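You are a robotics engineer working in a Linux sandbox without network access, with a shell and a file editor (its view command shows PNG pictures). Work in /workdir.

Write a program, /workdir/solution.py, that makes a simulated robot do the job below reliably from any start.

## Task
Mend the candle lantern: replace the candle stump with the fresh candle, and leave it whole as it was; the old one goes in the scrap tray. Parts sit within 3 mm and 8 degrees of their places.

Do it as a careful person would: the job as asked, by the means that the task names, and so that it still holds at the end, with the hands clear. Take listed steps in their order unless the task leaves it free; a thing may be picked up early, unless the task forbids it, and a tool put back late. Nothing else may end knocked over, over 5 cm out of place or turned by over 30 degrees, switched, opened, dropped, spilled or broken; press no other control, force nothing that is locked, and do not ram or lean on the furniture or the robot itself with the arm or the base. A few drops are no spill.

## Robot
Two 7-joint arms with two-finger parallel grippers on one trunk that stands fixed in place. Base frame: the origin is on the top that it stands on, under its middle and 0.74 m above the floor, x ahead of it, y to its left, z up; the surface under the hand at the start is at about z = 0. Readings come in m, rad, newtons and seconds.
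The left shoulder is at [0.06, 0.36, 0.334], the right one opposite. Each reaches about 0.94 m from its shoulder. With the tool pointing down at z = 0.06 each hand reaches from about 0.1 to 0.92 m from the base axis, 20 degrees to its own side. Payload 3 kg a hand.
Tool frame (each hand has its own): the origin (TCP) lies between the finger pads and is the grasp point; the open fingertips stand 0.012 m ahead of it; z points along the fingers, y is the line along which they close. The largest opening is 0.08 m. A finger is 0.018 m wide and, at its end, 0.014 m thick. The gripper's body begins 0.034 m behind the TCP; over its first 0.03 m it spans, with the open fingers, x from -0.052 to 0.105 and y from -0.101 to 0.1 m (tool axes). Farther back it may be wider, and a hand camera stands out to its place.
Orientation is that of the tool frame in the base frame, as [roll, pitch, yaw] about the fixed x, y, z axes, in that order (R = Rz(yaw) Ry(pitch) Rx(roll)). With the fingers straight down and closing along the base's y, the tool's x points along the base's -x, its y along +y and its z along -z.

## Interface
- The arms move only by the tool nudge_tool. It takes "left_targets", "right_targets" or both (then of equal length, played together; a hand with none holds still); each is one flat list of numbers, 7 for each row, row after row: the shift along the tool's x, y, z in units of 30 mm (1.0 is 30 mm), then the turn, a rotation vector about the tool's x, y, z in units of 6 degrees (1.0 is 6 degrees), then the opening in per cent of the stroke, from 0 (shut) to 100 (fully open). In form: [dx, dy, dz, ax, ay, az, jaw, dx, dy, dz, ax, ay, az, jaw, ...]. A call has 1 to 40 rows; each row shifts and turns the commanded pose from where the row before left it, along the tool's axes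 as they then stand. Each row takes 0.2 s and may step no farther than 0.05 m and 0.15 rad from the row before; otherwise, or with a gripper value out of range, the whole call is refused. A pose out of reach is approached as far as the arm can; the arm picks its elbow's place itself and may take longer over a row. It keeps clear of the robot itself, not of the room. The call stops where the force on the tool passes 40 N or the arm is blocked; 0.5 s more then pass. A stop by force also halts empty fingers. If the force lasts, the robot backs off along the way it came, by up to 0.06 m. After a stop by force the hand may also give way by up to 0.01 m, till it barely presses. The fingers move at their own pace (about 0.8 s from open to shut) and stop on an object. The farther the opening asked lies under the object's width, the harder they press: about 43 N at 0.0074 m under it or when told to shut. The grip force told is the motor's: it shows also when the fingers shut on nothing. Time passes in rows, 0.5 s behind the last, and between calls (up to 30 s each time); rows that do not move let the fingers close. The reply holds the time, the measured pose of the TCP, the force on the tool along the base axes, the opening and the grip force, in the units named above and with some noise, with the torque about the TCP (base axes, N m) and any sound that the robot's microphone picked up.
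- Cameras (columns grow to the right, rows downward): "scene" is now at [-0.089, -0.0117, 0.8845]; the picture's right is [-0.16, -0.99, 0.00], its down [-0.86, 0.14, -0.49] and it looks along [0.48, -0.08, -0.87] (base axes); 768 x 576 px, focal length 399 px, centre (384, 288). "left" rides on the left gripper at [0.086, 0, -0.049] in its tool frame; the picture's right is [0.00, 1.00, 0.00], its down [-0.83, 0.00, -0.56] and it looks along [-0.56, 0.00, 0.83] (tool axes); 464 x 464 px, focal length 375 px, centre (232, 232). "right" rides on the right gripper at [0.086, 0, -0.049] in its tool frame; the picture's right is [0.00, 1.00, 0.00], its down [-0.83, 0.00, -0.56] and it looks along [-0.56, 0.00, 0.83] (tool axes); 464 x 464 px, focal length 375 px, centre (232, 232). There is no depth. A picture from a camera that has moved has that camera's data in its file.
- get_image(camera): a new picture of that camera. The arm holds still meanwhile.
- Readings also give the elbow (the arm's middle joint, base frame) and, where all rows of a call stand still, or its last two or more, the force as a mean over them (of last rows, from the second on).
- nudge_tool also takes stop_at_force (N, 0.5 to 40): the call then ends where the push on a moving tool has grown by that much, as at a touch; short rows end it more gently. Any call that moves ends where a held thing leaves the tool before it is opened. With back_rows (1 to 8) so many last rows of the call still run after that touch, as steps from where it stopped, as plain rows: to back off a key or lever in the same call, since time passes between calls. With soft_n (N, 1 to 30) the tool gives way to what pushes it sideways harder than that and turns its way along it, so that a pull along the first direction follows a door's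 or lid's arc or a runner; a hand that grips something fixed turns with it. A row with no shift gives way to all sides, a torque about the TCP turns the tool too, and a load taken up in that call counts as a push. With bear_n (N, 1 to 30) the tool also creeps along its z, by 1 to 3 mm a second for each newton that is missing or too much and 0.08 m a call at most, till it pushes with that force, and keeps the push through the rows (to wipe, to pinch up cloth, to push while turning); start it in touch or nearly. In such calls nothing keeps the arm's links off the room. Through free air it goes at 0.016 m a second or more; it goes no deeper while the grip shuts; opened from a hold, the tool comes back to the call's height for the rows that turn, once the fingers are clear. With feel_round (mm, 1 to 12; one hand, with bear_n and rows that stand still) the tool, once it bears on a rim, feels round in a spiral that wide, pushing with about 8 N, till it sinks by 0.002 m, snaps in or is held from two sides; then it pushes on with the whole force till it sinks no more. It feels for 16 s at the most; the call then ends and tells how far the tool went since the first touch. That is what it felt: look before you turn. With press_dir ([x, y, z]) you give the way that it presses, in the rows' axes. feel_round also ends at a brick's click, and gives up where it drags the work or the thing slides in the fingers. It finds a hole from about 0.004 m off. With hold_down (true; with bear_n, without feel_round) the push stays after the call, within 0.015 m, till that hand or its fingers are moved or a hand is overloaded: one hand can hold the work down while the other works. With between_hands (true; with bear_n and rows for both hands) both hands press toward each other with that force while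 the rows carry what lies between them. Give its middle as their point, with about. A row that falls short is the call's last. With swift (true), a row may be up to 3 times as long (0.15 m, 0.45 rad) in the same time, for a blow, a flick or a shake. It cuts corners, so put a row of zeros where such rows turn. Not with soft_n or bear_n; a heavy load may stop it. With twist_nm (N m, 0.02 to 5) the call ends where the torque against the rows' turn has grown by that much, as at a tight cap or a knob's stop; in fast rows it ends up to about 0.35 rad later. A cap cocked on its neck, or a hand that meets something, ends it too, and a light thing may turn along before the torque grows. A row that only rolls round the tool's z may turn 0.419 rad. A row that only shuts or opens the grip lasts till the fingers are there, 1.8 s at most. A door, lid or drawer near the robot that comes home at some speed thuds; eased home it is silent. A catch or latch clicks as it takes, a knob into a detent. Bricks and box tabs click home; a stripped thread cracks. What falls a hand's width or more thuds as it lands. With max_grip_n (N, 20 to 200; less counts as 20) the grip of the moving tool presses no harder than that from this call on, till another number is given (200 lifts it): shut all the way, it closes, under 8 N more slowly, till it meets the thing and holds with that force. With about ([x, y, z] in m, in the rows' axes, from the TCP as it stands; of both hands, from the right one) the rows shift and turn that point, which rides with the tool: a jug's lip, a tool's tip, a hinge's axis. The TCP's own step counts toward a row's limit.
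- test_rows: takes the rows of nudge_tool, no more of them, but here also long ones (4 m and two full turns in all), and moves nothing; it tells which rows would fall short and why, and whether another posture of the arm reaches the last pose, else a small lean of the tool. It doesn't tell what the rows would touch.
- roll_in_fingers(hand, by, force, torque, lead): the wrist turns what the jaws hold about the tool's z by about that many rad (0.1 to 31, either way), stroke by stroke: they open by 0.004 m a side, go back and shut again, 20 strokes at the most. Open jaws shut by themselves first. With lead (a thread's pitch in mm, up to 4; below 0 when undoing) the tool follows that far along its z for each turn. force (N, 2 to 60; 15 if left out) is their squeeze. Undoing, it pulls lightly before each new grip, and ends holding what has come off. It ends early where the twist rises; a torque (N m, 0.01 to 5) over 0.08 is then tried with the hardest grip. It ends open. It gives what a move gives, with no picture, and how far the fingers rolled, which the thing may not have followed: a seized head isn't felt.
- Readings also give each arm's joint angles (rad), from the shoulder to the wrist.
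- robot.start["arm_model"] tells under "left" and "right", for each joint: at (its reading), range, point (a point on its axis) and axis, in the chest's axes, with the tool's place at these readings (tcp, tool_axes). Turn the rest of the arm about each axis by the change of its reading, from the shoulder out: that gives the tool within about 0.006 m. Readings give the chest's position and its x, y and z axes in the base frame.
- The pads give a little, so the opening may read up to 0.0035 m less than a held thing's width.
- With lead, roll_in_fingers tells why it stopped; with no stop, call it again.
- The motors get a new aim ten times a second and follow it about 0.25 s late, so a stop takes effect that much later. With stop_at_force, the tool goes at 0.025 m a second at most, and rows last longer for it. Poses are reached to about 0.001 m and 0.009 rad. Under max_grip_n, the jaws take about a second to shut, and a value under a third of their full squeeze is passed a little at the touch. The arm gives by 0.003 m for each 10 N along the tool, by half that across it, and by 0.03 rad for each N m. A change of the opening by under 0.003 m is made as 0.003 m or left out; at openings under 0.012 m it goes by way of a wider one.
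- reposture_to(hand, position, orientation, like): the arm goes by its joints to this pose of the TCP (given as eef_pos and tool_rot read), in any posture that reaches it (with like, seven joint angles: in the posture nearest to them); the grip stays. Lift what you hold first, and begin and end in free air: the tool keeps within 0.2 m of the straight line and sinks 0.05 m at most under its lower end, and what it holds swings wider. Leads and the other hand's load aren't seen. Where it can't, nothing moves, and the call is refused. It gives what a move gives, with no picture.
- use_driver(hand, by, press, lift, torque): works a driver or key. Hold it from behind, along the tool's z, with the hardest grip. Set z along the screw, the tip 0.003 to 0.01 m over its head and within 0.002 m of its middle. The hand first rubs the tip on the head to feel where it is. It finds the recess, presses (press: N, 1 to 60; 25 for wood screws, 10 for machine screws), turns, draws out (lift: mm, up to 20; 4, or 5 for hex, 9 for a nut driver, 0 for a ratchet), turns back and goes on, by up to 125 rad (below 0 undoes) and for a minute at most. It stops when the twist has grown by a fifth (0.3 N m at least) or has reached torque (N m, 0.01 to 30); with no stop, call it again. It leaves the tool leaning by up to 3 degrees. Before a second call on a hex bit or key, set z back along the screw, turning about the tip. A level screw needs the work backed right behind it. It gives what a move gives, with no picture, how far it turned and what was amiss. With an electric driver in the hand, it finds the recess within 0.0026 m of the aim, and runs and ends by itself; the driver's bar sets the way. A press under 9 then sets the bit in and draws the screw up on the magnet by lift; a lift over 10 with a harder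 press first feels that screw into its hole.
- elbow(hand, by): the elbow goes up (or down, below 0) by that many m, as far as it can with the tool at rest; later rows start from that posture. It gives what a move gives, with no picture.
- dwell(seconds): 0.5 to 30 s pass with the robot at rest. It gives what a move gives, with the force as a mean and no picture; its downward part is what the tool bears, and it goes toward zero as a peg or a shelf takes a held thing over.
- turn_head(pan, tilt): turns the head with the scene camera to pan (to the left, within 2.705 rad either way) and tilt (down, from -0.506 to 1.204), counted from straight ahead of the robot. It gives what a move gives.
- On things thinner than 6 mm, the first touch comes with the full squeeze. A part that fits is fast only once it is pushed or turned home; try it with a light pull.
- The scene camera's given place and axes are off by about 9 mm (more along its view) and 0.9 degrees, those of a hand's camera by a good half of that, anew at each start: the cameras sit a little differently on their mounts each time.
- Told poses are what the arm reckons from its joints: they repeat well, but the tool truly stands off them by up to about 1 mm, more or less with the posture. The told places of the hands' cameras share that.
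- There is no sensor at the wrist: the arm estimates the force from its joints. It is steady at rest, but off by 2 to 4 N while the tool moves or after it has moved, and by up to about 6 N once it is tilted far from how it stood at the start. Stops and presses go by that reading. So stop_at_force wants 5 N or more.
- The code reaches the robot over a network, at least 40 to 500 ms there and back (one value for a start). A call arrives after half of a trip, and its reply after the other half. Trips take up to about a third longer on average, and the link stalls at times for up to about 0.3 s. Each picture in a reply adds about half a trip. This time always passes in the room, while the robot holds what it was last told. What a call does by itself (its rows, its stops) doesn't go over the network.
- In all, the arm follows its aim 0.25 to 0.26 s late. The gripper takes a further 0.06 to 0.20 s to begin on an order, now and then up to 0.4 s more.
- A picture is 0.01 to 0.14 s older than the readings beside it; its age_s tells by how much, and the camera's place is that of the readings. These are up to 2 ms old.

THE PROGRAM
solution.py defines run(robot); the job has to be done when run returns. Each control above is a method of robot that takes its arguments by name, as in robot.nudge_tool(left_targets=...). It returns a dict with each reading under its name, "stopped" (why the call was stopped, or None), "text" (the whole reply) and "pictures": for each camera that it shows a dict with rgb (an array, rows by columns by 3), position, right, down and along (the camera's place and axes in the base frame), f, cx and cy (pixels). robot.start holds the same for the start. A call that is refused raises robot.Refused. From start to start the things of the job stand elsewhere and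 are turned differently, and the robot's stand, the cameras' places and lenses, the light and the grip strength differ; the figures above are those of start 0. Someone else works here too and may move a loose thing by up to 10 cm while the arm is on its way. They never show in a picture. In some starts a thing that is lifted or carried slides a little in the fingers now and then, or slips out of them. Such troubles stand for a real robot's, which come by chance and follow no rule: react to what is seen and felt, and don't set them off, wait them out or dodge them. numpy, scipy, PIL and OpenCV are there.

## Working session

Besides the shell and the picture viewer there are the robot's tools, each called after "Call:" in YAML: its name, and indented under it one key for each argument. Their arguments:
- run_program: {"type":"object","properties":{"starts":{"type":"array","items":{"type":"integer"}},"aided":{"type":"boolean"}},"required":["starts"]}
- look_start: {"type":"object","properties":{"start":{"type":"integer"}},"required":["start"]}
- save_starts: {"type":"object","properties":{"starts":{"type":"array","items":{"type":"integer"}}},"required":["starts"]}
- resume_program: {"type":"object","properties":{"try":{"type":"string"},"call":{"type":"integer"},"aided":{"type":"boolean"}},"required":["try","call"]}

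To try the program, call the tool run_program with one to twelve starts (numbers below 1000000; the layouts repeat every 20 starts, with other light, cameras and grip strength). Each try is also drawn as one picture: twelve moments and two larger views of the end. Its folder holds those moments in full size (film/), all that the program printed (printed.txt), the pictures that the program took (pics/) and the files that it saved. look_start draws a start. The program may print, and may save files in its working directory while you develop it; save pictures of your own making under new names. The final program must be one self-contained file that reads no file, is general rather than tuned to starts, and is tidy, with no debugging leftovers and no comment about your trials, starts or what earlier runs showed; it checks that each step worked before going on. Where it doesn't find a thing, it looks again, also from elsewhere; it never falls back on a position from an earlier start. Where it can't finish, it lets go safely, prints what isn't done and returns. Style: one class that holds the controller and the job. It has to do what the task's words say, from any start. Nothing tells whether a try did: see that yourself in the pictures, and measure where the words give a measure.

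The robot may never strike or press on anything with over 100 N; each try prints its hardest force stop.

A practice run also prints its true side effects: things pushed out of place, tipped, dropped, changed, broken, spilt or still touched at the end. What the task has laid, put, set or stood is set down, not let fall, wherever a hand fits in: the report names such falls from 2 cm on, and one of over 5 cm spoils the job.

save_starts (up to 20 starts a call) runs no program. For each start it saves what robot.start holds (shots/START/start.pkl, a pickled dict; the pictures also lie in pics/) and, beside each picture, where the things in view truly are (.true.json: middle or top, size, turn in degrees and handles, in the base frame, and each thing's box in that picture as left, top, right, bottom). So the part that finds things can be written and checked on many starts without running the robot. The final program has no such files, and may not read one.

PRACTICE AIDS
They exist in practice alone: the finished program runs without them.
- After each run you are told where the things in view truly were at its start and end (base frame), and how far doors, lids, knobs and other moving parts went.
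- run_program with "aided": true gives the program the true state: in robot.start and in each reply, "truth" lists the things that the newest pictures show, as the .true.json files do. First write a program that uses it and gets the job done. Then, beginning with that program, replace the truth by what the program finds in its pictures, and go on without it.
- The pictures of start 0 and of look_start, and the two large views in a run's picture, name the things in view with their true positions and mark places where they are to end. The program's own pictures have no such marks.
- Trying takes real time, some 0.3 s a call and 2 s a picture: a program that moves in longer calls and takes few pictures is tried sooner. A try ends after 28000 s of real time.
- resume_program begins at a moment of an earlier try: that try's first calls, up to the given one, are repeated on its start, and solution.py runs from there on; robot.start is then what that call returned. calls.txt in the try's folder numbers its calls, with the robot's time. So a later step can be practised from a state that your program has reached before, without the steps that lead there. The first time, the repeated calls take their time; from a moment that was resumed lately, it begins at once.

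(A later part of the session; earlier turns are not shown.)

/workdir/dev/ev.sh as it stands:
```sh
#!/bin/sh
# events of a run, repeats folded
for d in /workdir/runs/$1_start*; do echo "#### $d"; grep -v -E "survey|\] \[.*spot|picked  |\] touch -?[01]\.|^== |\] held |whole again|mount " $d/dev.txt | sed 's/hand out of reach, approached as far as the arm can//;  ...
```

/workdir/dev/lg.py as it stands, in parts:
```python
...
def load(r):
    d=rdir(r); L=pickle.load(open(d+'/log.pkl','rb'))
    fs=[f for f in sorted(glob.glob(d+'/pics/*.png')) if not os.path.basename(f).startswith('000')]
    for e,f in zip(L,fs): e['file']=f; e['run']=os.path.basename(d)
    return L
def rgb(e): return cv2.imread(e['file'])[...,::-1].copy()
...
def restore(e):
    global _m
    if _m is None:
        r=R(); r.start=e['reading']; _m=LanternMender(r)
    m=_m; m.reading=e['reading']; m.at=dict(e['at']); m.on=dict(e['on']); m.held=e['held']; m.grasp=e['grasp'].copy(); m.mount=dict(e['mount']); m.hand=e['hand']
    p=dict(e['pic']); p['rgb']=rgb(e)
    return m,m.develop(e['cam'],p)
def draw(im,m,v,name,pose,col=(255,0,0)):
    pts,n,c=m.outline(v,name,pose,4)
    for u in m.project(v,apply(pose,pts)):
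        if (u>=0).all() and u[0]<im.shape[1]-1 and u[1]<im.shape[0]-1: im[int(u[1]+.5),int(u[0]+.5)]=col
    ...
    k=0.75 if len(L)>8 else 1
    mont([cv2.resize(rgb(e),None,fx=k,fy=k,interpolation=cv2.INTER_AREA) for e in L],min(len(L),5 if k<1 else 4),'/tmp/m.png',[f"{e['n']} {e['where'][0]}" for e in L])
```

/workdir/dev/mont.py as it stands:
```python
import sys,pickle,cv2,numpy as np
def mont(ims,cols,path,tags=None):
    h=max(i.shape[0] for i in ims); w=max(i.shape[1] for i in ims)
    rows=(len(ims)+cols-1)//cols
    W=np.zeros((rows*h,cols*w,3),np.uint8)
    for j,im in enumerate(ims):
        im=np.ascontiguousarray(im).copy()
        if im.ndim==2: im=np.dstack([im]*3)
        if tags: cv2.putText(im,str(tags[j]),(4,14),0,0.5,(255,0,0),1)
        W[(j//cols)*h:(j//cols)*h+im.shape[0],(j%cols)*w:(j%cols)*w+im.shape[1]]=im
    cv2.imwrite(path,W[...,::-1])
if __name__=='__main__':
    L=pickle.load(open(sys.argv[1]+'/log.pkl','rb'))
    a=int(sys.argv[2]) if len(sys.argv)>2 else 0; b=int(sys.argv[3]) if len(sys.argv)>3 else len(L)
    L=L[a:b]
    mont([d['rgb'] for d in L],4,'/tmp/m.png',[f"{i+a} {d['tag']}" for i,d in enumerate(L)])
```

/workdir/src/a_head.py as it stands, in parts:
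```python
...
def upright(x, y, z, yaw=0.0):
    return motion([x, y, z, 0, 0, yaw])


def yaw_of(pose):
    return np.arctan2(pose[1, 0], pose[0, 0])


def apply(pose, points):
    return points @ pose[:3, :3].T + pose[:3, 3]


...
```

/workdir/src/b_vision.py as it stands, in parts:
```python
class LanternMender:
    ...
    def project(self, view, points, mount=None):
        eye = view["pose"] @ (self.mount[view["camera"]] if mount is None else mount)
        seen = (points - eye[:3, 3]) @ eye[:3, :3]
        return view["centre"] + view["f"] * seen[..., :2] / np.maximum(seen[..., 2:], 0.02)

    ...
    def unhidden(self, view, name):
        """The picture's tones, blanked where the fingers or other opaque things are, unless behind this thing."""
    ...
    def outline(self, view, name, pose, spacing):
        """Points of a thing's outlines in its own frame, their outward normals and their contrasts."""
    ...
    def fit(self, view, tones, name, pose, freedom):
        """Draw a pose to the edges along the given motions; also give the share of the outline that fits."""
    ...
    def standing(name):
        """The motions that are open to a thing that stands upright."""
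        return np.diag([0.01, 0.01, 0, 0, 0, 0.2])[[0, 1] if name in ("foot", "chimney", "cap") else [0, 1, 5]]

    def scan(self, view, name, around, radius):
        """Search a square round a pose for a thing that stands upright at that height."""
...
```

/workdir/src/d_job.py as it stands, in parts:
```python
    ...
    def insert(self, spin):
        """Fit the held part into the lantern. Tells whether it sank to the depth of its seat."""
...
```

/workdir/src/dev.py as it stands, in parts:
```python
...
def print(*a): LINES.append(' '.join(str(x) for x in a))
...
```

```bash
cd /workdir; dev/ev.sh 014 170 16
```

```text
#### /workdir/runs/014_start100
   [201] t=441.6 STOP stopped in row 17 (right hand): the held thing left the tool;  z 0.169 gap 0.0
   [201] NOTE heard thud
   [201] !!! TRUE SLIDE cap [ -1.1   0.1 -22.4] -> [  -7.5   12.9 -143.1] yaw 1 tilt 0 1 hand [ 262.6 -123.7  169. ] gap 0.0
Bringing the cap to the foot: the cap slipped out of the fingers.
Bringing the cap to the foot: there was no room for a hand at the cap.
Bringing the cap to the foot: there was no room for a hand at the cap.
Stopped: couldn't bring the cap to the foot. Not done: cap to foot
END calls 249 pics 65 t 517.5 real 230
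#### /workdir/runs/014_start101
   [129] !!! TRUE MOVE candle [194. 221.  32.] -> [196. 221.  32.] yaw 3 tilt 0 0 hand [196.7 222.1  37.9] gap 0.0546
   [144] touch 5.0 candle err [  1.5  -0.3 -13. ] yaw 11.4 tilt 0.1/0 at [349.2 -16.9  53.9] xy off [ 0.1 -0.4]
   [154] touch 5.2 candle err [  0.8   0.1 -17.8] yaw 11.2 tilt 0.3/0 at [349.2 -17.   53.9] xy off [-0.6  0.1]
   [162] touch 5.1 candle err [  4.8  -0.3 -17.9] yaw 11.6 tilt 0.3/0 at [351.4 -17.1  53.9] xy off [ 0.2 -0.2]
   [172] touch 5.2 candle err [ -2.9  -0.5 -17.8] yaw 10.6 tilt 0.1/0 at [347.2 -17.2  53.9] xy off [-0.3 -0.3]
   [182] touch 5.1 candle err [  4.9   2.7 -17.9] yaw 9.9 tilt 0.1/0 at [349.8 -14.6  53.9] xy off [-0.1 -0.7]
   [190] touch 5.1 candle err [  2.9  -3.3 -17.9] yaw 9.9 tilt 0.1/0 at [349.4 -19.3  53.9] xy off [ 0.3 -0. ]
The candle doesn't sink into its seat; taking a new grip.
   [227] touch 5.2 candle err [  1.5   1.1 -12.8] yaw -0.6 tilt 0.0/0 at [349.4 -16.8  53.8] xy off [ 0.  -0.1]
   [237] touch 7.4 candle err [  3.4   0.6 -15.6] yaw -0.4 tilt 0.3/0 at [349.4 -16.8  51.6] xy off [ 0.9 -0.6]
   [244] touch 7.1 candle err [  3.6   1.8 -14.9] yaw -0.3 tilt 0.1/0 at [351.4 -16.7  51.6] xy off [0.1 0.5]
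   [251] touch 7.2 candle err [ -2.8  -0.5 -15.8] yaw -0.2 tilt 0.3/0 at [347.3 -17.4  51.6] xy off [-0.1 -0.1]
   [261] touch 7.3 candle err [  5.1   3.8 -15.7] yaw 0.1 tilt 0.2/0 at [349.6 -14.8  51.6] xy off [0.4 0.6]
   [271] touch 2.2 candle err [  3.2  -4.3 -20.8] yaw -0.4 tilt 0.1/0 at [349.5 -19.   51.6] xy off [ 0.6 -0.3]
Bringing the chimney to the foot: lost sight of the foot.
Bringing the chimney to the foot: lost sight of the foot.
#### /workdir/runs/014_start102
   [87] t=161.4 STOP stopped in row 13 (right hand): the held thing left the tool;  z 0.0775 gap 0.0
   [87] !!! TRUE SLIDE stump [-0.4 -0.3  2.5] -> [ 18.6   6.6 -44.5] yaw 3 tilt 0 0 hand [ 310.4 -175.7   77.5] gap 0.0
Bringing the stump to the tray: the stump slipped out of the fingers.
   [97] !!! TRUE MOVE candle [220. 229.  32.] -> [267. 220.  32.] yaw 0 tilt 0 0 hand [221.3 227.7 112.7] gap 0.0801
   [98] !!! TRUE MOVE candle [267. 220.  32.] -> [314. 211.  32.] yaw 0 tilt 0 0 hand [220.2 228.6 112.2] gap 0.0801
Bringing the candle to the foot: the candle has moved by 0.096 m.
   [177] !!! TRUE SLIDE cap [  0.3   0.6 -22.4] -> [ -0.1  -0.3 -22.5] yaw 4 tilt 0 0 hand [394.9 108.2 263.5] gap 0.0152
END calls 195 pics 51 t 303.9 real 163
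#### /workdir/runs/014_start103
   [127] !!! TRUE MOVE stump [187. -41.  29.] -> [186. -41.  29.] yaw 12 tilt 0 0 hand [185.3 -40.1  27.5] gap 0.0577
   [145] t=303.2 STOP stopped in row 35 (right hand): the force on the tool passed its limit at 53 N (the readin z 0.581 gap 0.0801
   [145] NOTE right  row 35 (row 35: the arm is stretched; short by 0.009 m and 0.017 rad)
Bringing the candle to the foot: the right hand was stopped on its way.
   [210] touch 7.8 chimney err [  0.9   3.9 -10.7] yaw 18.9 tilt 0.4/0 at [210.1 102.9 172.8] xy off [-0.   0.2]
END calls 257 pics 62 t 468.9 real 225
#### /workdir/runs/014_start104
   [131] touch 4.9 candle err [ -0.3   0.5 -13.1] yaw 0.2 tilt 0.0/0 at [ 371.3 -110.2   53.9] xy off [-0.4  0.6]
   [139] touch 5.2 candle err [  1.6  -1.2 -17.8] yaw -0.2 tilt 0.4/0 at [ 371.4 -110.1   53.9] xy off [ 0.4 -0.2]
   [146] touch 5.0 candle err [  2.4  -1.7 -18. ] yaw -0.1 tilt 0.1/0 at [ 373.6 -110.3   53.9] xy off [-0.  -0.5]
   [156] touch 4.7 candle err [ -3.9  -1.6 -18.3] yaw 0.2 tilt 0.2/0 at [ 369.5 -110.3   53.9] xy off [-0.2 -0.4]
   [165] touch 5.0 candle err [  2.9   1.7 -18. ] yaw -0.3 tilt 0.2/0 at [ 371.3 -108.1   53.9] xy off [-0.2 -0.3]
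   [172] touch 4.9 candle err [  0.   -4.3 -17.1] yaw 0.1 tilt 0.2/0 at [ 371.3 -112.4   53.9] xy off [-0.1  0. ]
The candle doesn't sink into its seat; taking a new grip.
   [209] touch 5.0 candle err [  0.4   0.2 -14. ] yaw 0.0 tilt 0.1/1 at [ 371.2 -109.9   53.9] xy off [0.1 0.3]
   [219] touch 4.9 candle err [ -1.1  -0.2 -18.1] yaw 0.2 tilt 0.3/0 at [ 371.1 -110.1   53.9] xy off [-0.3  0.1]
   [229] touch 5.1 candle err [  1.9  -0.7 -16.9] yaw 0.7 tilt 0.3/0 at [ 373.2 -110.1   53.9] xy off [-0.5 -0.4]
   [238] !!! TRUE SLIDE candle [ 0.6 -0.3 -6.3] -> [-0.1  0.2 -5.4] yaw 0 tilt 0 5 hand [ 369.9 -110.2   56.4] gap 0.0498
   [239] touch 2.6 candle err [ -5.    1.6 -19.4] yaw -0.8 tilt 0.3/0 at [ 369.  -109.8   53.9] xy off [-0.2  0.6]
   [248] touch 6.2 candle err [  2.4   0.5 -14.8] yaw -0.1 tilt 0.2/5 at [ 371.2 -108.    53.9] xy off [ 0.1 -0.3]
   [258] touch 2.3 candle err [  0.4  -4.2 -21.7] yaw 0.0 tilt 0.2/5 at [ 371.2 -112.1   53.9] xy off [0.  0.1]
The candle doesn't sink into its seat; taking a new grip.
   [266] touch 2.0 candle err [ -0.1  -0.7 -23. ] yaw -0.2 tilt 0.2/5 at [250.3  24.2  37.9] xy off [-0.4 -0.6]
#### /workdir/runs/014_start105
Bringing the candle to the foot: the views of the foot don't agree.
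Bringing the candle to the foot: the views of the foot don't agree.
Bringing the candle to the foot: the foot has moved by 0.018 m.
   [182] touch 8.9 candle err [-0.5  3.6 -9.1] yaw 0.8 tilt 0.2/0 at [287.1  52.1  54. ] xy off [ 0.4 -0.4]
   [190] touch 8.9 candle err [ -0.9   4.1 -18.1] yaw -0.7 tilt 0.3/0 at [286.6  52.   54. ] xy off [-0.4  0.2]
   [199] touch 7.9 candle err [  3.2   2.4 -19.1] yaw 1.2 tilt 0.2/0 at [289.2  52.   54. ] xy off [ 0.  -0.5]
   [208] touch 8.9 candle err [ -4.8   2.5 -16.1] yaw 0.2 tilt 0.2/0 at [284.   52.1  54. ] xy off [ 0.2 -0.5]
   [215] touch 8.8 candle err [  3.3   6.1 -18.2] yaw -1.7 tilt 0.2/0 at [287.2  54.4  54. ] xy off [ 0.1 -0.2]
   [225] touch 6.8 candle err [  1.7  -1.6 -19.2] yaw 1.1 tilt 0.3/0 at [287.1  49.2  54. ] xy off [0.6 0.3]
The candle doesn't sink into its seat; taking a new grip.
Bringing the candle to the foot: the foot has moved by 0.018 m.
   [277] touch 12.0 candle err [ 1.7  4.  -3. ] yaw -0.6 tilt 0.1/0 at [287.8  52.6  51.1] xy off [-0.  -0.3]
   [287] touch 12.2 candle err [  0.3   3.2 -14.8] yaw 0.6 tilt 0.1/0 at [286.8  52.6  51.1] xy off [ 0.6 -0.1]
   [296] touch 11.8 candle err [  3.4   2.  -15.2] yaw 0.1 tilt 0.2/0 at [289.   52.3  51.1] xy off [0.5 0. ]
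   [306] touch 11.7 candle err [ -4.4   2.1 -14.3] yaw 0.3 tilt 0.2/0 at [284.4  52.3  51.1] xy off [0.3 0.1]
   [313] touch 11.9 candle err [  2.9   5.3 -14.1] yaw -0.4 tilt 0.3/0 at [287.2  54.7  51.1] xy off [-0.2 -0.1]
```

```bash
cd /workdir; for s in 101 104 105; do echo "### $s"; grep -E "survey|mount|spot foot" runs/014_start$s/dev.txt | cut -c1-200 | sed 's/\[\([0-9., ]*\)\] err/[..] err/' | awk 'NR<=26' ; done
```

```text
### 101
   survey {'foot': (array([356.8, -24.4]), 'err [ 7.8 -4.4 -0.5] yaw -29.0 tilt 0.0/0'), 'candle': (array([198.5, 218.1]), 'err [ 4.5 -2.9  0. ] yaw 1.7 tilt 0.0/0'), 'tray': (array([ 266.4, -317.6]),
   mount True left [-0.   0.3 -1.4 -0.3 -0.1 -0.1] ['err [-1.3  6.3 -0.5] yaw -29.0 tilt 0.0/0', 'err [-1.2  6.1  0. ] yaw -29.0 tilt 0.0/0']
   mount True left [-0.   0.5 -2.4  1.   0.3  0.2] ['err [-1.1  7.1 -0.5] yaw -29.0 tilt 0.0/0', 'err [-2.4  5.4  0. ] yaw -29.0 tilt 0.0/0']
   mount True left [-0.9  1.2 -1.3 -3.2  0.2  1.1] ['err [-1.9  4.1 -0.5] yaw -29.0 tilt 0.0/0', 'err [-3.4  3.4  0. ] yaw -29.0 tilt 0.0/0']
   mount True left [-0.7  0.9 -1.  -2.1 -0.1  0.6] ['err [-1.8  4.7 -0.5] yaw -29.0 tilt 0.0/0', 'err [-3.3  4.1  0. ] yaw -29.0 tilt 0.0/0']
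   mount True left [ 3.1  2.7  1.3 -6.7  0.8 -3.4] ['err [ 1.9  0.  -0.5] yaw -29.0 tilt 0.0/0', 'err [0.7 0.4 0. ] yaw -29.0 tilt 0.0/0']
   mount True left [ 4.4  1.9  1.2 -8.9 -2.3 -4.1] ['err [ 1.8 -0.1 -0.5] yaw -29.0 tilt 0.0/0', 'err [1.3 0.8 0. ] yaw -29.0 tilt 0.0/0']
   mount True left [ 4.6  1.9  1.4 -8.8 -3.  -3.3] ['err [ 1.7 -0.1 -0.5] yaw -29.0 tilt 0.0/0', 'err [1.3 0.8 0. ] yaw -29.0 tilt 0.0/0']
   mount True left [ 4.5  2.1  1.6 -8.3 -2.9 -3.5] ['err [ 1.7 -0.  -0.5] yaw -29.0 tilt 0.0/0', 'err [1.3 0.9 0. ] yaw -29.0 tilt 0.0/0']
   mount True left [ 4.5  2.1  1.6 -8.1 -2.8 -4.2] ['err [ 1.8  0.  -0.5] yaw -29.0 tilt 0.0/0', 'err [1.3 0.9 0. ] yaw -29.0 tilt 0.0/0']
   mount True left [ 4.3  1.9  1.7 -8.4 -1.5 -6.5] ['err [ 1.8  0.  -0.5] yaw -29.0 tilt 0.0/0', 'err [1.4 0.9 0. ] yaw -29.0 tilt 0.0/0']
   mount True left [ 4.3  2.   1.7 -7.9 -1.6 -7. ] ['err [ 1.8  0.2 -0.5] yaw -29.0 tilt 0.0/0', 'err [1.4 0.9 0. ] yaw -29.0 tilt 0.0/0']
   mount True left [ 4.6  2.3  1.7 -7.2 -2.7 -6.6] ['err [ 1.8  0.2 -0.5] yaw -29.0 tilt 0.0/0', 'err [1.4 0.7 0. ] yaw -29.0 tilt 0.0/0']
   mount True left [ 4.6  2.3  1.7 -7.2 -2.7 -6.6] ['err [ 1.8  0.2 -0.5] yaw -29.0 tilt 0.0/0', 'err [1.4 0.7 0. ] yaw -29.0 tilt 0.0/0']
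   [24] ['look_round', 'find'] spot foot True [..] err [ 1.8 -0.2 -0.5] yaw -29.0 tilt 0.0/0 z=0.333
   [46] ['look_round', 'find'] spot foot True [..] err [ 1.7  0.2 -0.5] yaw -29.0 tilt 0.0/0 z=0.320
   [49] ['pick', 'pick'] spot foot True [..] err [ 1.7  0.7 -0.5] yaw -29.0 tilt 0.0/0 z=0.241
   [52] ['pick', 'pick'] spot foot True [..] err [ 1.4  0.5 -0.5] yaw -29.0 tilt 0.0/0 z=0.173
   [70] ['look_round', 'find'] spot foot True [..] err [ 1.9  0.6 -0.5] yaw 0.0 tilt 0.0/0 z=0.320
   [75] ['look_round', 'find'] spot foot True [..] err [ 1.6  0.5 -0.5] yaw 0.1 tilt 0.0/0 z=0.320
   [78] ['pick', 'pick'] spot foot True [..] err [ 1.5  0.2 -0.5] yaw 0.1 tilt 0.0/0 z=0.124
   [81] ['pick', 'pick'] spot foot True [..] err [ 1.7  0.1 -0.5] yaw 1.7 tilt 0.0/0 z=0.043
   mount True right [-0.  -0.4  1.6 -1.5 -0.7 -0.5] ['err [ 2.8 -9.7 -0.5] yaw 1.7 tilt 0.0/0']
   mount True right [  3.3   0.3   2.3 -16.9   0.9  -2.1] ['err [ 1.3 -1.  -0.5] yaw 1.7 tilt 0.0/0']
   mount True right [  2.5   3.6   4.6 -17.3   2.4   1. ] ['err [ 2.   3.1 -0.5] yaw 1.7 tilt 0.0/0']
   mount False right [  2.5   3.6   4.6 -17.3   2.4   1. ] ['err [ 2.   3.1 -0.5] yaw 1.7 tilt 0.0/0']
### 104
   survey {'foot': (array([ 361.2, -114.2]), 'err [-8.8 -3.2 -0.5] yaw 42.0 tilt 0.0/0'), 'candle': (array([325.9,  84.8]), 'err [-11.1  -5.2  -0. ] yaw -0.1 tilt 0.0/0'), 'tray': (array([ 302. , -413
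   mount True left [-0.  -1.   4.7  1.  -0.4 -0.3] ['err [ 1.5  2.6 -0.5] yaw 42.0 tilt 0.0/0', 'err [1.5 3.2 0. ] yaw 42.0 tilt 0.0/0']
   mount True left [-0.  -0.4  2.   2.2 -0.4 -0.2] ['err [ 1.4  3.7 -0.5] yaw 42.0 tilt 0.0/0', 'err [-0.   3.7  0. ] yaw 42.0 tilt 0.0/0']
   mount True left [-0.2 -0.6  3.6  1.5 -0.4 -0.1] ['err [ 1.3  2.8 -0.5] yaw 42.0 tilt 0.0/0', 'err [-0.4  3.7  0. ] yaw 42.0 tilt 0.0/0']
   mount True left [-0.4  0.3  3.9  4.1  0.7  1.1] ['err [ 1.6  2.9 -0.5] yaw 42.0 tilt 0.0/0', 'err [-0.4  3.5  0. ] yaw 42.0 tilt 0.0/0']
   mount True left [ 0.4  1.5  5.1  2.2 -0.7 -1.3] ['err [ 1.5  0.5 -0.5] yaw 42.0 tilt 0.0/0', 'err [0.  1.4 0. ] yaw 42.0 tilt 0.0/0']
   mount True left [ 2.   1.7  4.5  1.7 -4.3 -2.4] ['err [ 1.5  0.3 -0.5] yaw 42.0 tilt 0.0/0', 'err [0.8 0.9 0. ] yaw 42.0 tilt 0.0/0']
   mount True left [ 1.5  1.7  4.7  2.  -2.2 -6.1] ['err [ 1.6  0.5 -0.5] yaw 42.0 tilt 0.0/0', 'err [1. 1. 0.] yaw 42.0 tilt 0.0/0']
   mount True left [ 0.9  2.   4.9  3.2  0.3 -8.8] ['err [ 1.7  0.6 -0.5] yaw 42.0 tilt 0.0/0', 'err [1.1 1.2 0. ] yaw 42.0 tilt 0.0/0']
   mount True left [ 1.1  2.   5.   3.1 -0.6 -8.2] ['err [ 1.6  0.7 -0.5] yaw 42.0 tilt 0.0/0', 'err [1.  1.1 0. ] yaw 42.0 tilt 0.0/0']
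   mount True left [ 0.9  2.   5.2  3.5 -0.2 -8.4] ['err [ 1.6  0.7 -0.5] yaw 42.0 tilt 0.0/0', 'err [1.1 1.2 0. ] yaw 42.0 tilt 0.0/0']
   mount True left [ 1.1  2.   5.2  3.1 -1.3 -8.9] ['err [ 1.4  0.8 -0.5] yaw 42.0 tilt 0.0/0', 'err [1.1 1.2 0. ] yaw 42.0 tilt 0.0/0']
   mount True left [ 1.   2.2  5.2  3.8 -1.  -8.4] ['err [ 1.4  0.8 -0.5] yaw 42.0 tilt 0.0/0', 'err [0.9 1.1 0. ] yaw 42.0 tilt 0.0/0']
   mount True left [ 1.   2.2  5.2  3.7 -1.1 -8.3] ['err [ 1.4  0.8 -0.5] yaw 42.0 tilt 0.0/0', 'err [0.9 1.1 0. ] yaw 42.0 tilt 0.0/0']
   [26] ['look_round', 'find'] spot foot True [..] err [ 1.3  0.3 -0.5] yaw 42.0 tilt 0.0/0 z=0.332
   [54] ['look_round', 'find'] spot foot True [..] err [ 1.6  0.5 -0.5] yaw 42.0 tilt 0.0/0 z=0.319
   [57] ['pick', 'pick'] spot foot True [..] err [ 1.7  1.2 -0.5] yaw 42.0 tilt 0.0/0 z=0.241
   [60] ['pick', 'pick'] spot foot True [..] err [ 1.6  1.  -0.5] yaw 42.0 tilt 0.0/0 z=0.173
   [76] ['look_round', 'find'] spot foot True [..] err [ 1.6  1.2 -0.5] yaw 0.2 tilt 0.0/0 z=0.320
   [81] ['look_round', 'find'] spot foot True [..] err [ 1.9  1.4 -0.5] yaw 0.1 tilt 0.0/0 z=0.319
   [84] ['pick', 'pick'] spot foot True [..] err [ 0.9  1.2 -0.5] yaw 0.1 tilt 0.0/0 z=0.125
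   [87] ['pick', 'pick'] spot foot True [..] err [ 1.3  1.  -0.5] yaw 1.0 tilt 0.0/0 z=0.043
   [119] ['line_up', 'insert'] spot foot True [..] err [ 1.3  1.  -0.5] yaw 0.2 tilt 0.0/0 z=0.088
   [123] ['line_up', 'insert'] spot foot True [..] err [ 1.1  0.9 -0.5] yaw 0.3 tilt 0.0/0 z=0.072
   [133] ['line_up', 'insert'] spot foot True [..] err [ 1.2  1.  -0.5] yaw -0.2 tilt 0.0/0 z=0.076
   [141] ['line_up', 'insert'] spot foot True [..] err [ 1.4  0.8 -0.5] yaw -0.2 tilt 0.0/0 z=0.077
### 105
   survey {'foot': (array([284.2,  35.1]), 'err [-3.8 -1.9 -0.5] yaw 8.0 tilt 0.0/0'), 'candle': (array([263.4, 262.5]), 'err [-4.6 -0.5  0. ] yaw -0.9 tilt 0.0/0'), 'tray': (array([ 254.8, -265.8]), 
   mount True left [-0.   0.5 -2.4 -0.6  0.  -0. ] ['err [ 3.  -5.7 -0.5] yaw 8.0 tilt 0.0/0', 'err [ 3.  -5.9  0. ] yaw 8.0 tilt 0.0/0']
   mount True left [-0.   0.8 -3.6  0.5  1.   0.6] ['err [ 3.5 -5.  -0.5] yaw 8.0 tilt 0.0/0', 'err [ 4.4 -5.6  0. ] yaw 8.0 tilt 0.0/0']
   mount True left [-1.3  0.1 -4.  -1.2 -2.4 -0.2] ['err [ 0.6 -5.2 -0.5] yaw 8.0 tilt 0.0/0', 'err [ 2.2 -5.4  0. ] yaw 8.0 tilt 0.0/0']
   mount True left [-1.5  0.9 -2.9 -0.4 -1.5  0.5] ['err [ 0.8 -6.  -0.5] yaw 8.0 tilt 0.0/0', 'err [ 2.3 -6.   0. ] yaw 8.0 tilt 0.0/0']
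   mount True left [-5.1 -2.4 -6.9  4.9  2.6  6. ] ['err [-0.3  0.9 -0.5] yaw 8.0 tilt 0.0/0', 'err [-0.1 -0.6  0. ] yaw 8.0 tilt 0.0/0']
   mount True left [-6.  -4.  -6.9  1.2  4.9  6.9] ['err [-0.2  0.9 -0.5] yaw 8.0 tilt 0.0/0', 'err [-0.5  0.4  0. ] yaw 8.0 tilt 0.0/0']
   mount True left [-6.  -4.  -6.8  1.   5.   6.3] ['err [-0.2  1.  -0.5] yaw 8.0 tilt 0.0/0', 'err [-0.5  0.5  0. ] yaw 8.0 tilt 0.0/0']
   mount True left [-6.  -3.8 -6.5  2.   5.1  6.5] ['err [-0.2  1.  -0.5] yaw 8.0 tilt 0.0/0', 'err [-0.5  0.5  0. ] yaw 8.0 tilt 0.0/0']
   mount True left [-6.  -3.8 -6.5  2.1  4.9  6.2] ['err [-0.2  1.1 -0.5] yaw 8.0 tilt 0.0/0', 'err [-0.5  0.5  0. ] yaw 8.0 tilt 0.0/0']
   mount True left [-6.2 -3.7 -6.3  2.5  5.4  5.7] ['err [-0.2  1.1 -0.5] yaw 8.0 tilt 0.0/0', 'err [-0.4  0.6  0. ] yaw 8.0 tilt 0.0/0']
   mount True left [-6.1 -3.7 -6.3  2.7  5.3  5.4] ['err [-0.2  1.2 -0.5] yaw 8.0 tilt 0.0/0', 'err [-0.4  0.6  0. ] yaw 8.0 tilt 0.0/0']
   mount True left [-6.3 -3.7 -6.3  2.7  5.6  5.5] ['err [-0.2  1.2 -0.5] yaw 8.0 tilt 0.0/0', 'err [-0.5  0.6  0. ] yaw 8.0 tilt 0.0/0']
   mount True left [-6.3 -3.7 -6.2  2.8  5.6  5.5] ['err [-0.2  1.2 -0.5] yaw 8.0 tilt 0.0/0', 'err [-0.5  0.6  0. ] yaw 8.0 tilt 0.0/0']
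   [24] ['look_round', 'find'] spot foot True [..] err [-0.2  1.  -0.5] yaw 8.0 tilt 0.0/0 z=0.332
   [47] ['look_round', 'find'] spot foot True [..] err [-0.3  1.  -0.5] yaw 8.0 tilt 0.0/0 z=0.319
   [50] ['pick', 'pick'] spot foot True [..] err [-0.1  1.  -0.5] yaw 8.0 tilt 0.0/0 z=0.241
   [53] ['pick', 'pick'] spot foot True [..] err [ 0.1  1.2 -0.5] yaw 8.0 tilt 0.0/0 z=0.173
   [69] ['look_round', 'find'] spot foot True [..] err [-0.4  1.3 -0.5] yaw -0.3 tilt 0.0/0 z=0.320
   [74] ['look_round', 'find'] spot foot True [..] err [-0.   1.4 -0.5] yaw -0.7 tilt 0.0/0 z=0.320
   [77] ['pick', 'pick'] spot foot True [..] err [-0.3  0.6 -0.5] yaw -0.8 tilt 0.0/0 z=0.124
   [80] ['pick', 'pick'] spot foot True [..] err [-0.4  0.2 -0.5] yaw -0.9 tilt 0.0/0 z=0.044
   mount True right [-0.   1.3 -6.1 -4.  -0.   0. ] ['err [-6.1 -4.6 -0.5] yaw -0.9 tilt 0.0/0']
   mount True right [  1.7   1.3  -7.4 -14.2   3.2   1.1] ['err [-9.4 -0.3 -0.5] yaw -0.9 tilt 0.0/0']
   mount True right [ -7.6  -3.5 -10.  -21.4  -1.4   3. ] ['err [ 1.7 -1.8 -0.5] yaw -0.9 tilt 0.0/0']
   mount False right [ -7.6  -3.5 -10.  -21.4  -1.4   3. ] ['err [ 1.7 -1.8 -0.5] yaw -0.9 tilt 0.0/0']
```

```bash
cd /workdir; python3 - <<'EOF'
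import sys; sys.path.insert(0,'dev')
from lg import *
L=load('runs/014_start104')
ims=[]
for n in (110,119,123,133):
    e=min(L,key=lambda e:abs(e['n']-n)); print(e['n'],e['where'],e['cam'])
    nxt=L[[x['n'] for x in L].index(e['n'])+1]
    m,v=restore(e); im=rgb(e); im=cv2.resize(im,None,fx=1.6,fy=1.6,interpolation=cv2.INTER_CUBIC)
    for name in ('foot','candle'):
        p=nxt['at'][name] if name=='foot' else e['at'][name]
        pts,nn,c=m.outline(v,name,p,8)
        for u in (m.project(v,apply(p,pts))+.5)*1.6-.5: cv2.circle(im,(int(u[0]*16+.5),int(u[1]*16+.5)),14,(255,0,0),-1,cv2.LINE_AA,4)
    ims.append(im)
mont(ims[1:3],2,'/tmp/m.png',['119','123'])
EOF
```

```text
112 ['pick', 'pick'] left
119 ['line_up', 'insert'] left
123 ['line_up', 'insert'] left
133 ['line_up', 'insert'] left
```

View /tmp/m.png

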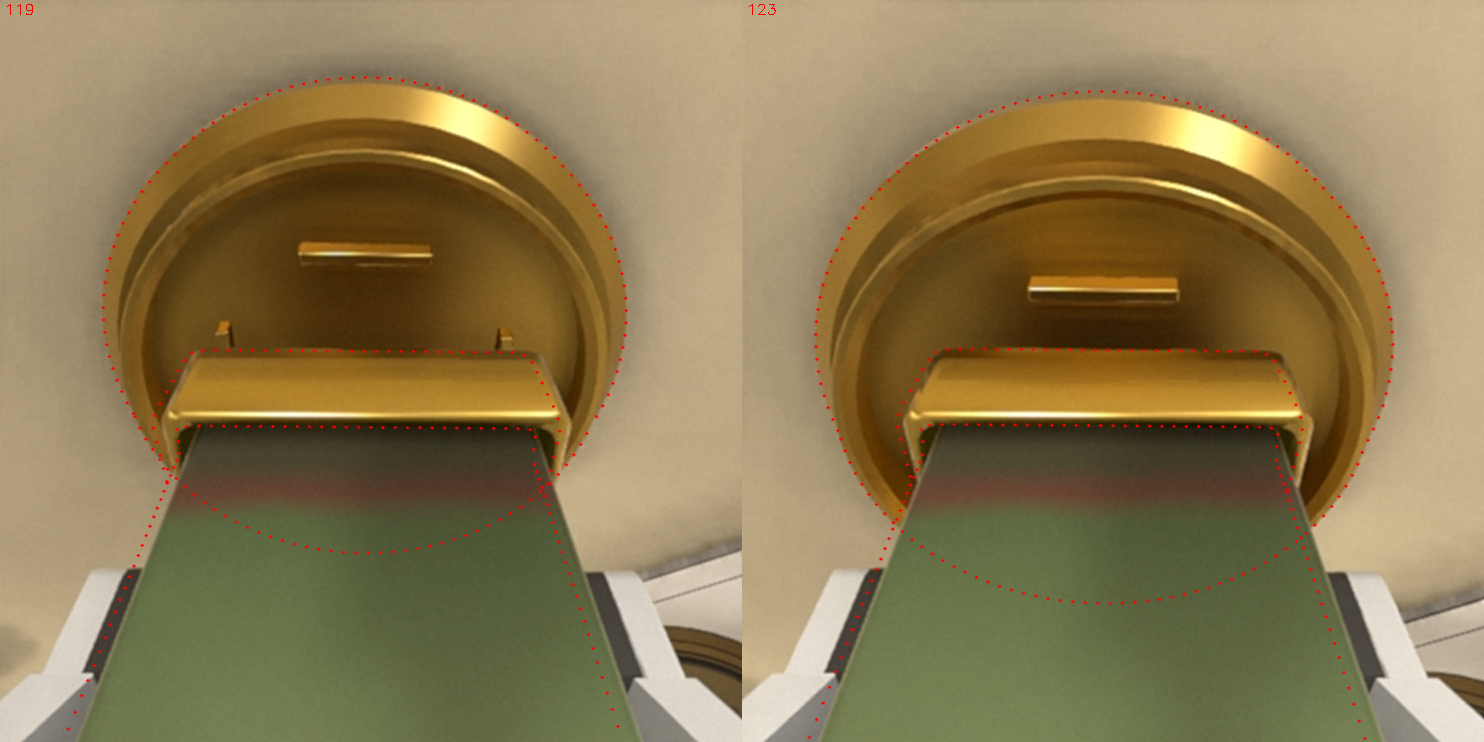

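```bash
cd /workdir; grep -n -E "mount . *[a-z]* right|mount (True|False) right|Bringing|^==" runs/014_start105/dev.txt | cut -c1-150 | sed -n 1,34p; grep -n -E "mount (True|False) right" runs/014_start101/dev.txt | cut -c1-150 | head -12; python3 - <<'EOF'
import sys; sys.path.insert(0,'dev')
from lg import *
L=load('runs/014_start105')
print([(e['n'],e['cam'],e['where'][0]) for e in L if 80<e['n']<175])
EOF
```

```text
2:== cap -> table call 8 t=25.5 real 27
25:== chimney -> table call 45 t=104.8 real 59
34:== stump -> tray call 67 t=140.7 real 78
46:== candle -> foot call 96 t=188.8 real 100
47:   mount True right [-0.   1.3 -6.1 -4.  -0.   0. ] ['err [-6.1 -4.6 -0.5] yaw -0.9 tilt 0.0/0']
48:   mount True right [  1.7   1.3  -7.4 -14.2   3.2   1.1] ['err [-9.4 -0.3 -0.5] yaw -0.9 tilt 0.0/0']
49:   mount True right [ -7.6  -3.5 -10.  -21.4  -1.4   3. ] ['err [ 1.7 -1.8 -0.5] yaw -0.9 tilt 0.0/0']
50:   mount False right [ -7.6  -3.5 -10.  -21.4  -1.4   3. ] ['err [ 1.7 -1.8 -0.5] yaw -0.9 tilt 0.0/0']
51:   mount False right [ -7.6  -3.5 -10.  -21.4  -1.4   3. ] ['err [ 1.7 -1.8 -0.5] yaw -0.9 tilt 0.0/0']
52:   mount False right [ -7.6  -3.5 -10.  -21.4  -1.4   3. ] ['err [ 1.7 -1.8 -0.5] yaw -0.9 tilt 0.0/0']
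53:Bringing the candle to the foot: the views of the foot don't agree.
54:   mount True right [-0.   1.4 -6.3 -4.   0.1  0.1] ['err [-6.2 -4.8 -0.5] yaw -0.9 tilt 0.0/0']
55:   mount True right [  1.9   1.4  -7.2 -14.9   2.8   0.8] ['err [-9.5  0.1 -0.5] yaw -0.9 tilt 0.0/0']
56:   mount True right [ -9.2   0.7  -5.8 -22.7   0.1   6. ] ['err [ 2.1  3.7 -0.5] yaw -0.9 tilt 0.0/0']
57:   mount False right [ -9.2   0.7  -5.8 -22.7   0.1   6. ] ['err [ 2.1  3.7 -0.5] yaw -0.9 tilt 0.0/0']
58:   mount False right [ -9.2   0.7  -5.8 -22.7   0.1   6. ] ['err [ 2.1  3.7 -0.5] yaw -0.9 tilt 0.0/0']
59:   mount False right [ -9.2   0.7  -5.8 -22.7   0.1   6. ] ['err [ 2.1  3.7 -0.5] yaw -0.9 tilt 0.0/0']
60:Bringing the candle to the foot: the views of the foot don't agree.
61:   mount True right [-0.   1.4 -6.4 -4.   0.1  0.1] ['err [-6.2 -4.9 -0.5] yaw -0.9 tilt 0.0/0']
62:   mount True right [  1.9   1.4  -7.2 -14.8   2.8   0.9] ['err [-9.5 -0.2 -0.5] yaw -0.9 tilt 0.0/0']
63:   mount True right [ -8.9   1.   -5.6 -22.3   0.2   6.5] ['err [ 1.7  3.7 -0.5] yaw -0.9 tilt 0.0/0']
64:   mount False right [ -8.9   1.   -5.6 -22.3   0.2   6.5] ['err [ 1.7  3.7 -0.5] yaw -0.9 tilt 0.0/0']
65:   mount True right [ -7.4   3.7  -4.5 -13.1  -2.8  13. ] ['err [ 0.9  2.4 -0.5] yaw -0.9 tilt 0.0/0']
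66:   mount True right [ -7.3   4.4  -4.8 -10.8   0.5   5.2] ['err [ 0.1  1.9 -0.5] yaw -0.9 tilt 0.0/0']
67:   mount True right [ -6.5   3.9  -4.5 -12.6  -2.3  10.9] ['err [-0.   2.3 -0.5] yaw -0.9 tilt 0.0/0']
79:Bringing the candle to the foot: the foot has moved by 0.018 m.
114:Bringing the candle to the foot: the foot has moved by 0.018 m.
172:Bringing the candle to the foot: the candle has moved by 0.071 m.
174:Bringing the candle to the foot: there was no room for a hand at the candle.
176:Bringing the candle to the foot: there was no room for a hand at the candle.
178:Bringing the candle to the foot: there was no room for a hand at the candle.
180:Bringing the candle to the foot: there was no room for a hand at the candle.
182:Bringing the candle to the foot: there was no room for a hand at the candle.
186:Bringing the candle to the foot: there was no room for a hand at the candle.
47:   mount True right [-0.  -0.4  1.6 -1.5 -0.7 -0.5] ['err [ 2.8 -9.7 -0.5] yaw 1.7 tilt 0.0/0']
48:   mount True right [  3.3   0.3   2.3 -16.9   0.9  -2.1] ['err [ 1.3 -1.  -0.5] yaw 1.7 tilt 0.0/0']
49:   mount True right [  2.5   3.6   4.6 -17.3   2.4   1. ] ['err [ 2.   3.1 -0.5] yaw 1.7 tilt 0.0/0']
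50:   mount False right [  2.5   3.6   4.6 -17.3   2.4   1. ] ['err [ 2.   3.1 -0.5] yaw 1.7 tilt 0.0/0']
51:   mount False right [  2.5   3.6   4.6 -17.3   2.4   1. ] ['err [ 2.   3.1 -0.5] yaw 1.7 tilt 0.0/0']
52:   mount True right [  4.    5.2   4.7 -11.6  -0.3   4.7] ['err [ 1.1  2.3 -0.5] yaw 1.7 tilt 0.0/0']
53:   mount True right [  3.6   4.6   4.8 -13.5   1.7   1.1] ['err [ 1.   2.6 -0.5] yaw 1.7 tilt 0.0/0']
[(86, 'left', 'pick'), (89, 'left', 'place'), (96, 'left', 'look_round'), (104, 'right', 'calibrate'), (106, 'right', 'calibrate'), (108, 'right', 'calibrate'), (110, 'right', 'calibrate'), (112, 'right', 'calibrate'), (114, 'right', 'calibrate'), (117, 'right', 'calibrate'), (119, 'right', 'calibrate'), (121, 'right', 'calibrate'), (123, 'right', 'calibrate'), (125, 'right', 'calibrate'), (127, 'right', 'calibrate'), (131, 'right', 'calibrate'), (133, 'right', 'calibrate'), (135, 'right', 'calibrate'), (137, 'right', 'calibrate'), (139, 'right', 'calibrate'), (141, 'right', 'calibrate'), (145, 'right', 'look_round'), (147, 'right', 'look_round'), (149, 'right', 'look_round'), (152, 'right', 'pick'), (155, 'right', 'pick'), (160, 'right', 'pick'), (162, 'right', 'line_up'), (166, 'right', 'line_up'), (169, 'right', 'line_up')]
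```

```bash
cd /workdir; python3 - <<'EOF'
import sys; sys.path.insert(0,'dev')
from lg import *
L=load('runs/014_start105')
ims=[];lab=[]
for e in L:
    if 104<=e['n']<=114:
        m,v=restore(e); im=rgb(e)
        t=e['truth']['foot']; 
        m.mount['right']=np.eye(4)
        p0=upright(t['centre'][0],t['centre'][1],0)
        pose,sh=m.scan(v,'foot',p0,0.03)
        loose = np.vstack([m.standing('foot'), [0, 0, 0.01, 0, 0, 0]])
        pose,sh=m.fit(v,m.unhidden(v,'foot'),'foot',pose,loose)
        draw(im,m,v,'foot',pose)
        print(e['n'],round(sh,2),(pose-p0)[:3,3]*1000,'in hand',(np.linalg.inv(m.pose())[:3,:3]@(pose-p0)[:3,3])*1000,'hand',m.pose()[:3,3],round(yaw_of(m.pose()),2),np.array(e['reading']['right_joint angles']))
        ims.append(im);lab.append(str(e['n']))
mont(ims,3,'/tmp/m.png',lab)
EOF
```

```text
104 0.92 [-6.13 -3.74 -7.02] in hand [-3.72  6.13 -7.02] hand [ 0.29 -0.03  0.36] 1.57 [ 0.97 -0.48 -0.    2.49 -0.01  1.13 -0.6 ]
106 0.76 [-6.21 -2.41 -2.65] in hand [-0.9   6.6  -2.66] hand [ 0.3  -0.04  0.09] 1.8 [ 0.95  0.12 -0.02  2.72  0.01  0.3  -0.87]
108 0.75 [ 7.53 -4.21 -1.33] in hand [-5.17  6.9  -1.33] hand [0.29 0.04 0.09] -2.72 [ 0.77  0.24  0.25  2.53 -0.15  0.39 -2.41]
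110 0.92 [-5.2  -4.23 -1.45] in hand [-2.94  6.03 -1.45] hand [0.25 0.01 0.09] 1.8 [ 1.05  0.15  0.05  2.67 -0.02  0.32 -0.68]
112 0.81 [-6.16 -4.19 -1.45] in hand [-2.66  6.96 -1.44] hand [0.32 0.03 0.09] 1.8 [ 1.02  0.26 -0.04  2.49  0.02  0.4  -0.84]
114 0.93 [-3.62  8.27 -1.66] in hand [-3.15  8.47 -1.63] hand [0.27 0.03 0.09] 0.06 [ 1.42  0.22 -0.32  2.57  0.19  0.37  0.88]
```

View /tmp/m.png

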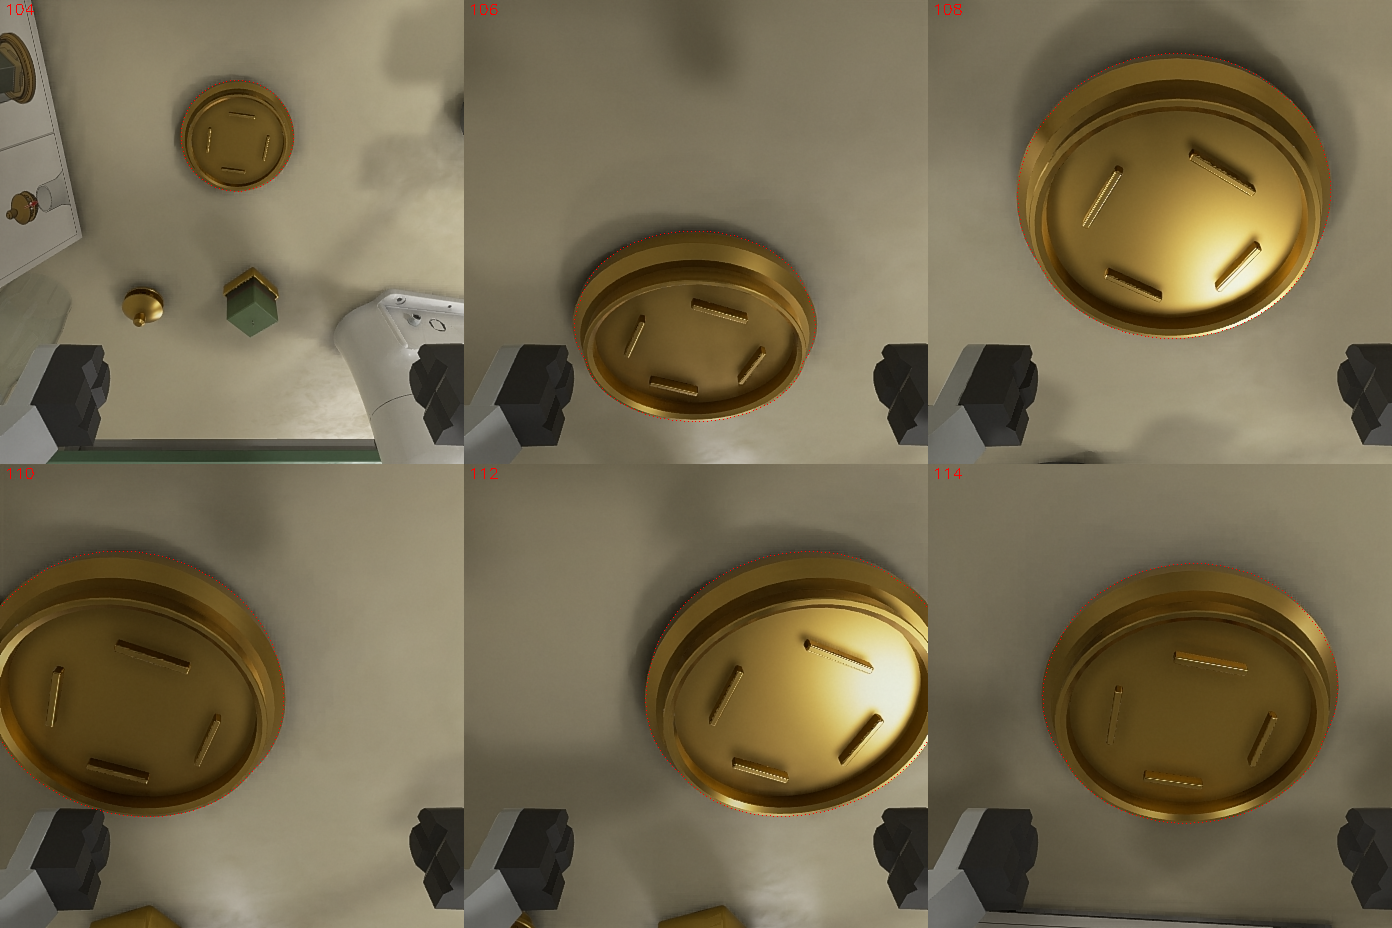

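```bash
cd /workdir; cat > dev/pv.py <<'EOF'
# python3 dev/pv.py RUN n n n : pictures with the beliefs before (blue) and after (red) the picture
import sys; sys.path.insert(0,'/workdir/dev')
from lg import *
L=load(sys.argv[1]); ims=[]; lab=[]; k=float(os.environ.get('K',1))
for a in sys.argv[2:]:
    i=int(np.argmin([abs(e['n']-int(a)) for e in L])); e=L[i]; nxt=L[min(i+1,len(L)-1)]
    m,v=restore(e); im=cv2.resize(rgb(e),None,fx=k,fy=k,interpolation=cv2.INTER_CUBIC)
    for name in e['at']:
        if name=='leaflet': continue
        for src,col in ((e,(0,80,255)),(nxt,(255,0,0))):
            p=src['at'][name] if name!=nxt['held'] else m.pose()@nxt['grasp']
            if name==e['held'] and name!=nxt['held']: p=e['at'][name]
            if ((p[:3,3]-v['pose'][:3,3])@v['pose'][:3,2])<0.02: continue
            try: pts,nn,c=m.outline(v,name,p,8)
            except Exception: continue
            for u in ((m.project(v,apply(p,pts))+.5)*k-.5).clip(-999,9999): cv2.circle(im,(int(u[0]*16+.5),int(u[1]*16+.5)),12,col,-1,cv2.LINE_AA,4)
    ims.append(im); lab.append(f"{e['n']} {e['where'][0]}")
mont(ims,min(len(ims),3),'/tmp/m.png',lab)
EOF
python3 dev/pv.py runs/014_start105 162 166 169; sed -n 74,86p runs/014_start105/dev.txt | cut -c1-190
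```

```text
   [160] picked  candle right gap 0.0498 [  0.   0. -38.] q [ 1.3  0.7 -0.   1.8  0.   0.7 -1.1]
   [162] held candle [0.55, 0.57, 0.31, 0.31] d=[0. 0. 0.] err [-0.   2.9  0.2] yaw -0.2 tilt 0.5/0 gap 0.0498
   [162] ['line_up', 'insert'] spot foot True [0.55, 0.52, 0.5, 0.32, 0.13] err [-2.8  1.3 -0.5] yaw -0.9 tilt 0.0/0 z=0.087
   [166] held candle [0.48, 0.48, 0.32, 0.31] d=[0. 0. 0.] err [ 0.5  3.3 -0.2] yaw -0.1 tilt 0.3/0 gap 0.0498
   [166] ['line_up', 'insert'] spot foot True [0.45, 0.45, 0.56, 0.06, 0.19] err [-0.  18.6 -0.5] yaw -0.9 tilt 0.0/0 z=0.072
Bringing the candle to the foot: the foot has moved by 0.018 m.
   [169] held candle [0.51, 0.52, 0.33, 0.32] d=[0. 0. 0.] err [0.8 3.1 0.3] yaw -0.0 tilt 0.5/1 gap 0.0498
   [169] ['line_up', 'insert'] spot foot True [0.42, 0.42, 0.48, 0.11, 0.21] err [-0.  14.8 -0.5] yaw -0.5 tilt 0.0/0 z=0.087
   [175] held candle [0.47, 0.47, 0.27, 0.12] d=[0. 0. 0.] err [-0.4  3.5  0.3] yaw 0.5 tilt 0.2/0 gap 0.0498
   [175] ['line_up', 'insert'] spot foot True [0.59, 0.59, 0.41, 0.22, 0.26] err [-0.9 15.  -0.5] yaw -0.5 tilt 0.0/0 z=0.072
   [182] touch 8.9 candle err [-0.5  3.6 -9.1] yaw 0.8 tilt 0.2/0 at [287.1  52.1  54. ] xy off [ 0.4 -0.4]
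   [184] held candle [0.51, 0.31, 0.52, 0.32] d=[0. 0. 0.] err [ 0.3  3.7 -0.9] yaw -0.1 tilt 0.2/0 gap 0.0498
   [184] ['line_up', 'insert'] spot foot True [0.48, 0.4, 0.48, 0.13, 0.19] err [-1.4 14.9 -0.5] yaw -0.5 tilt 0.0/0 z=0.080
```

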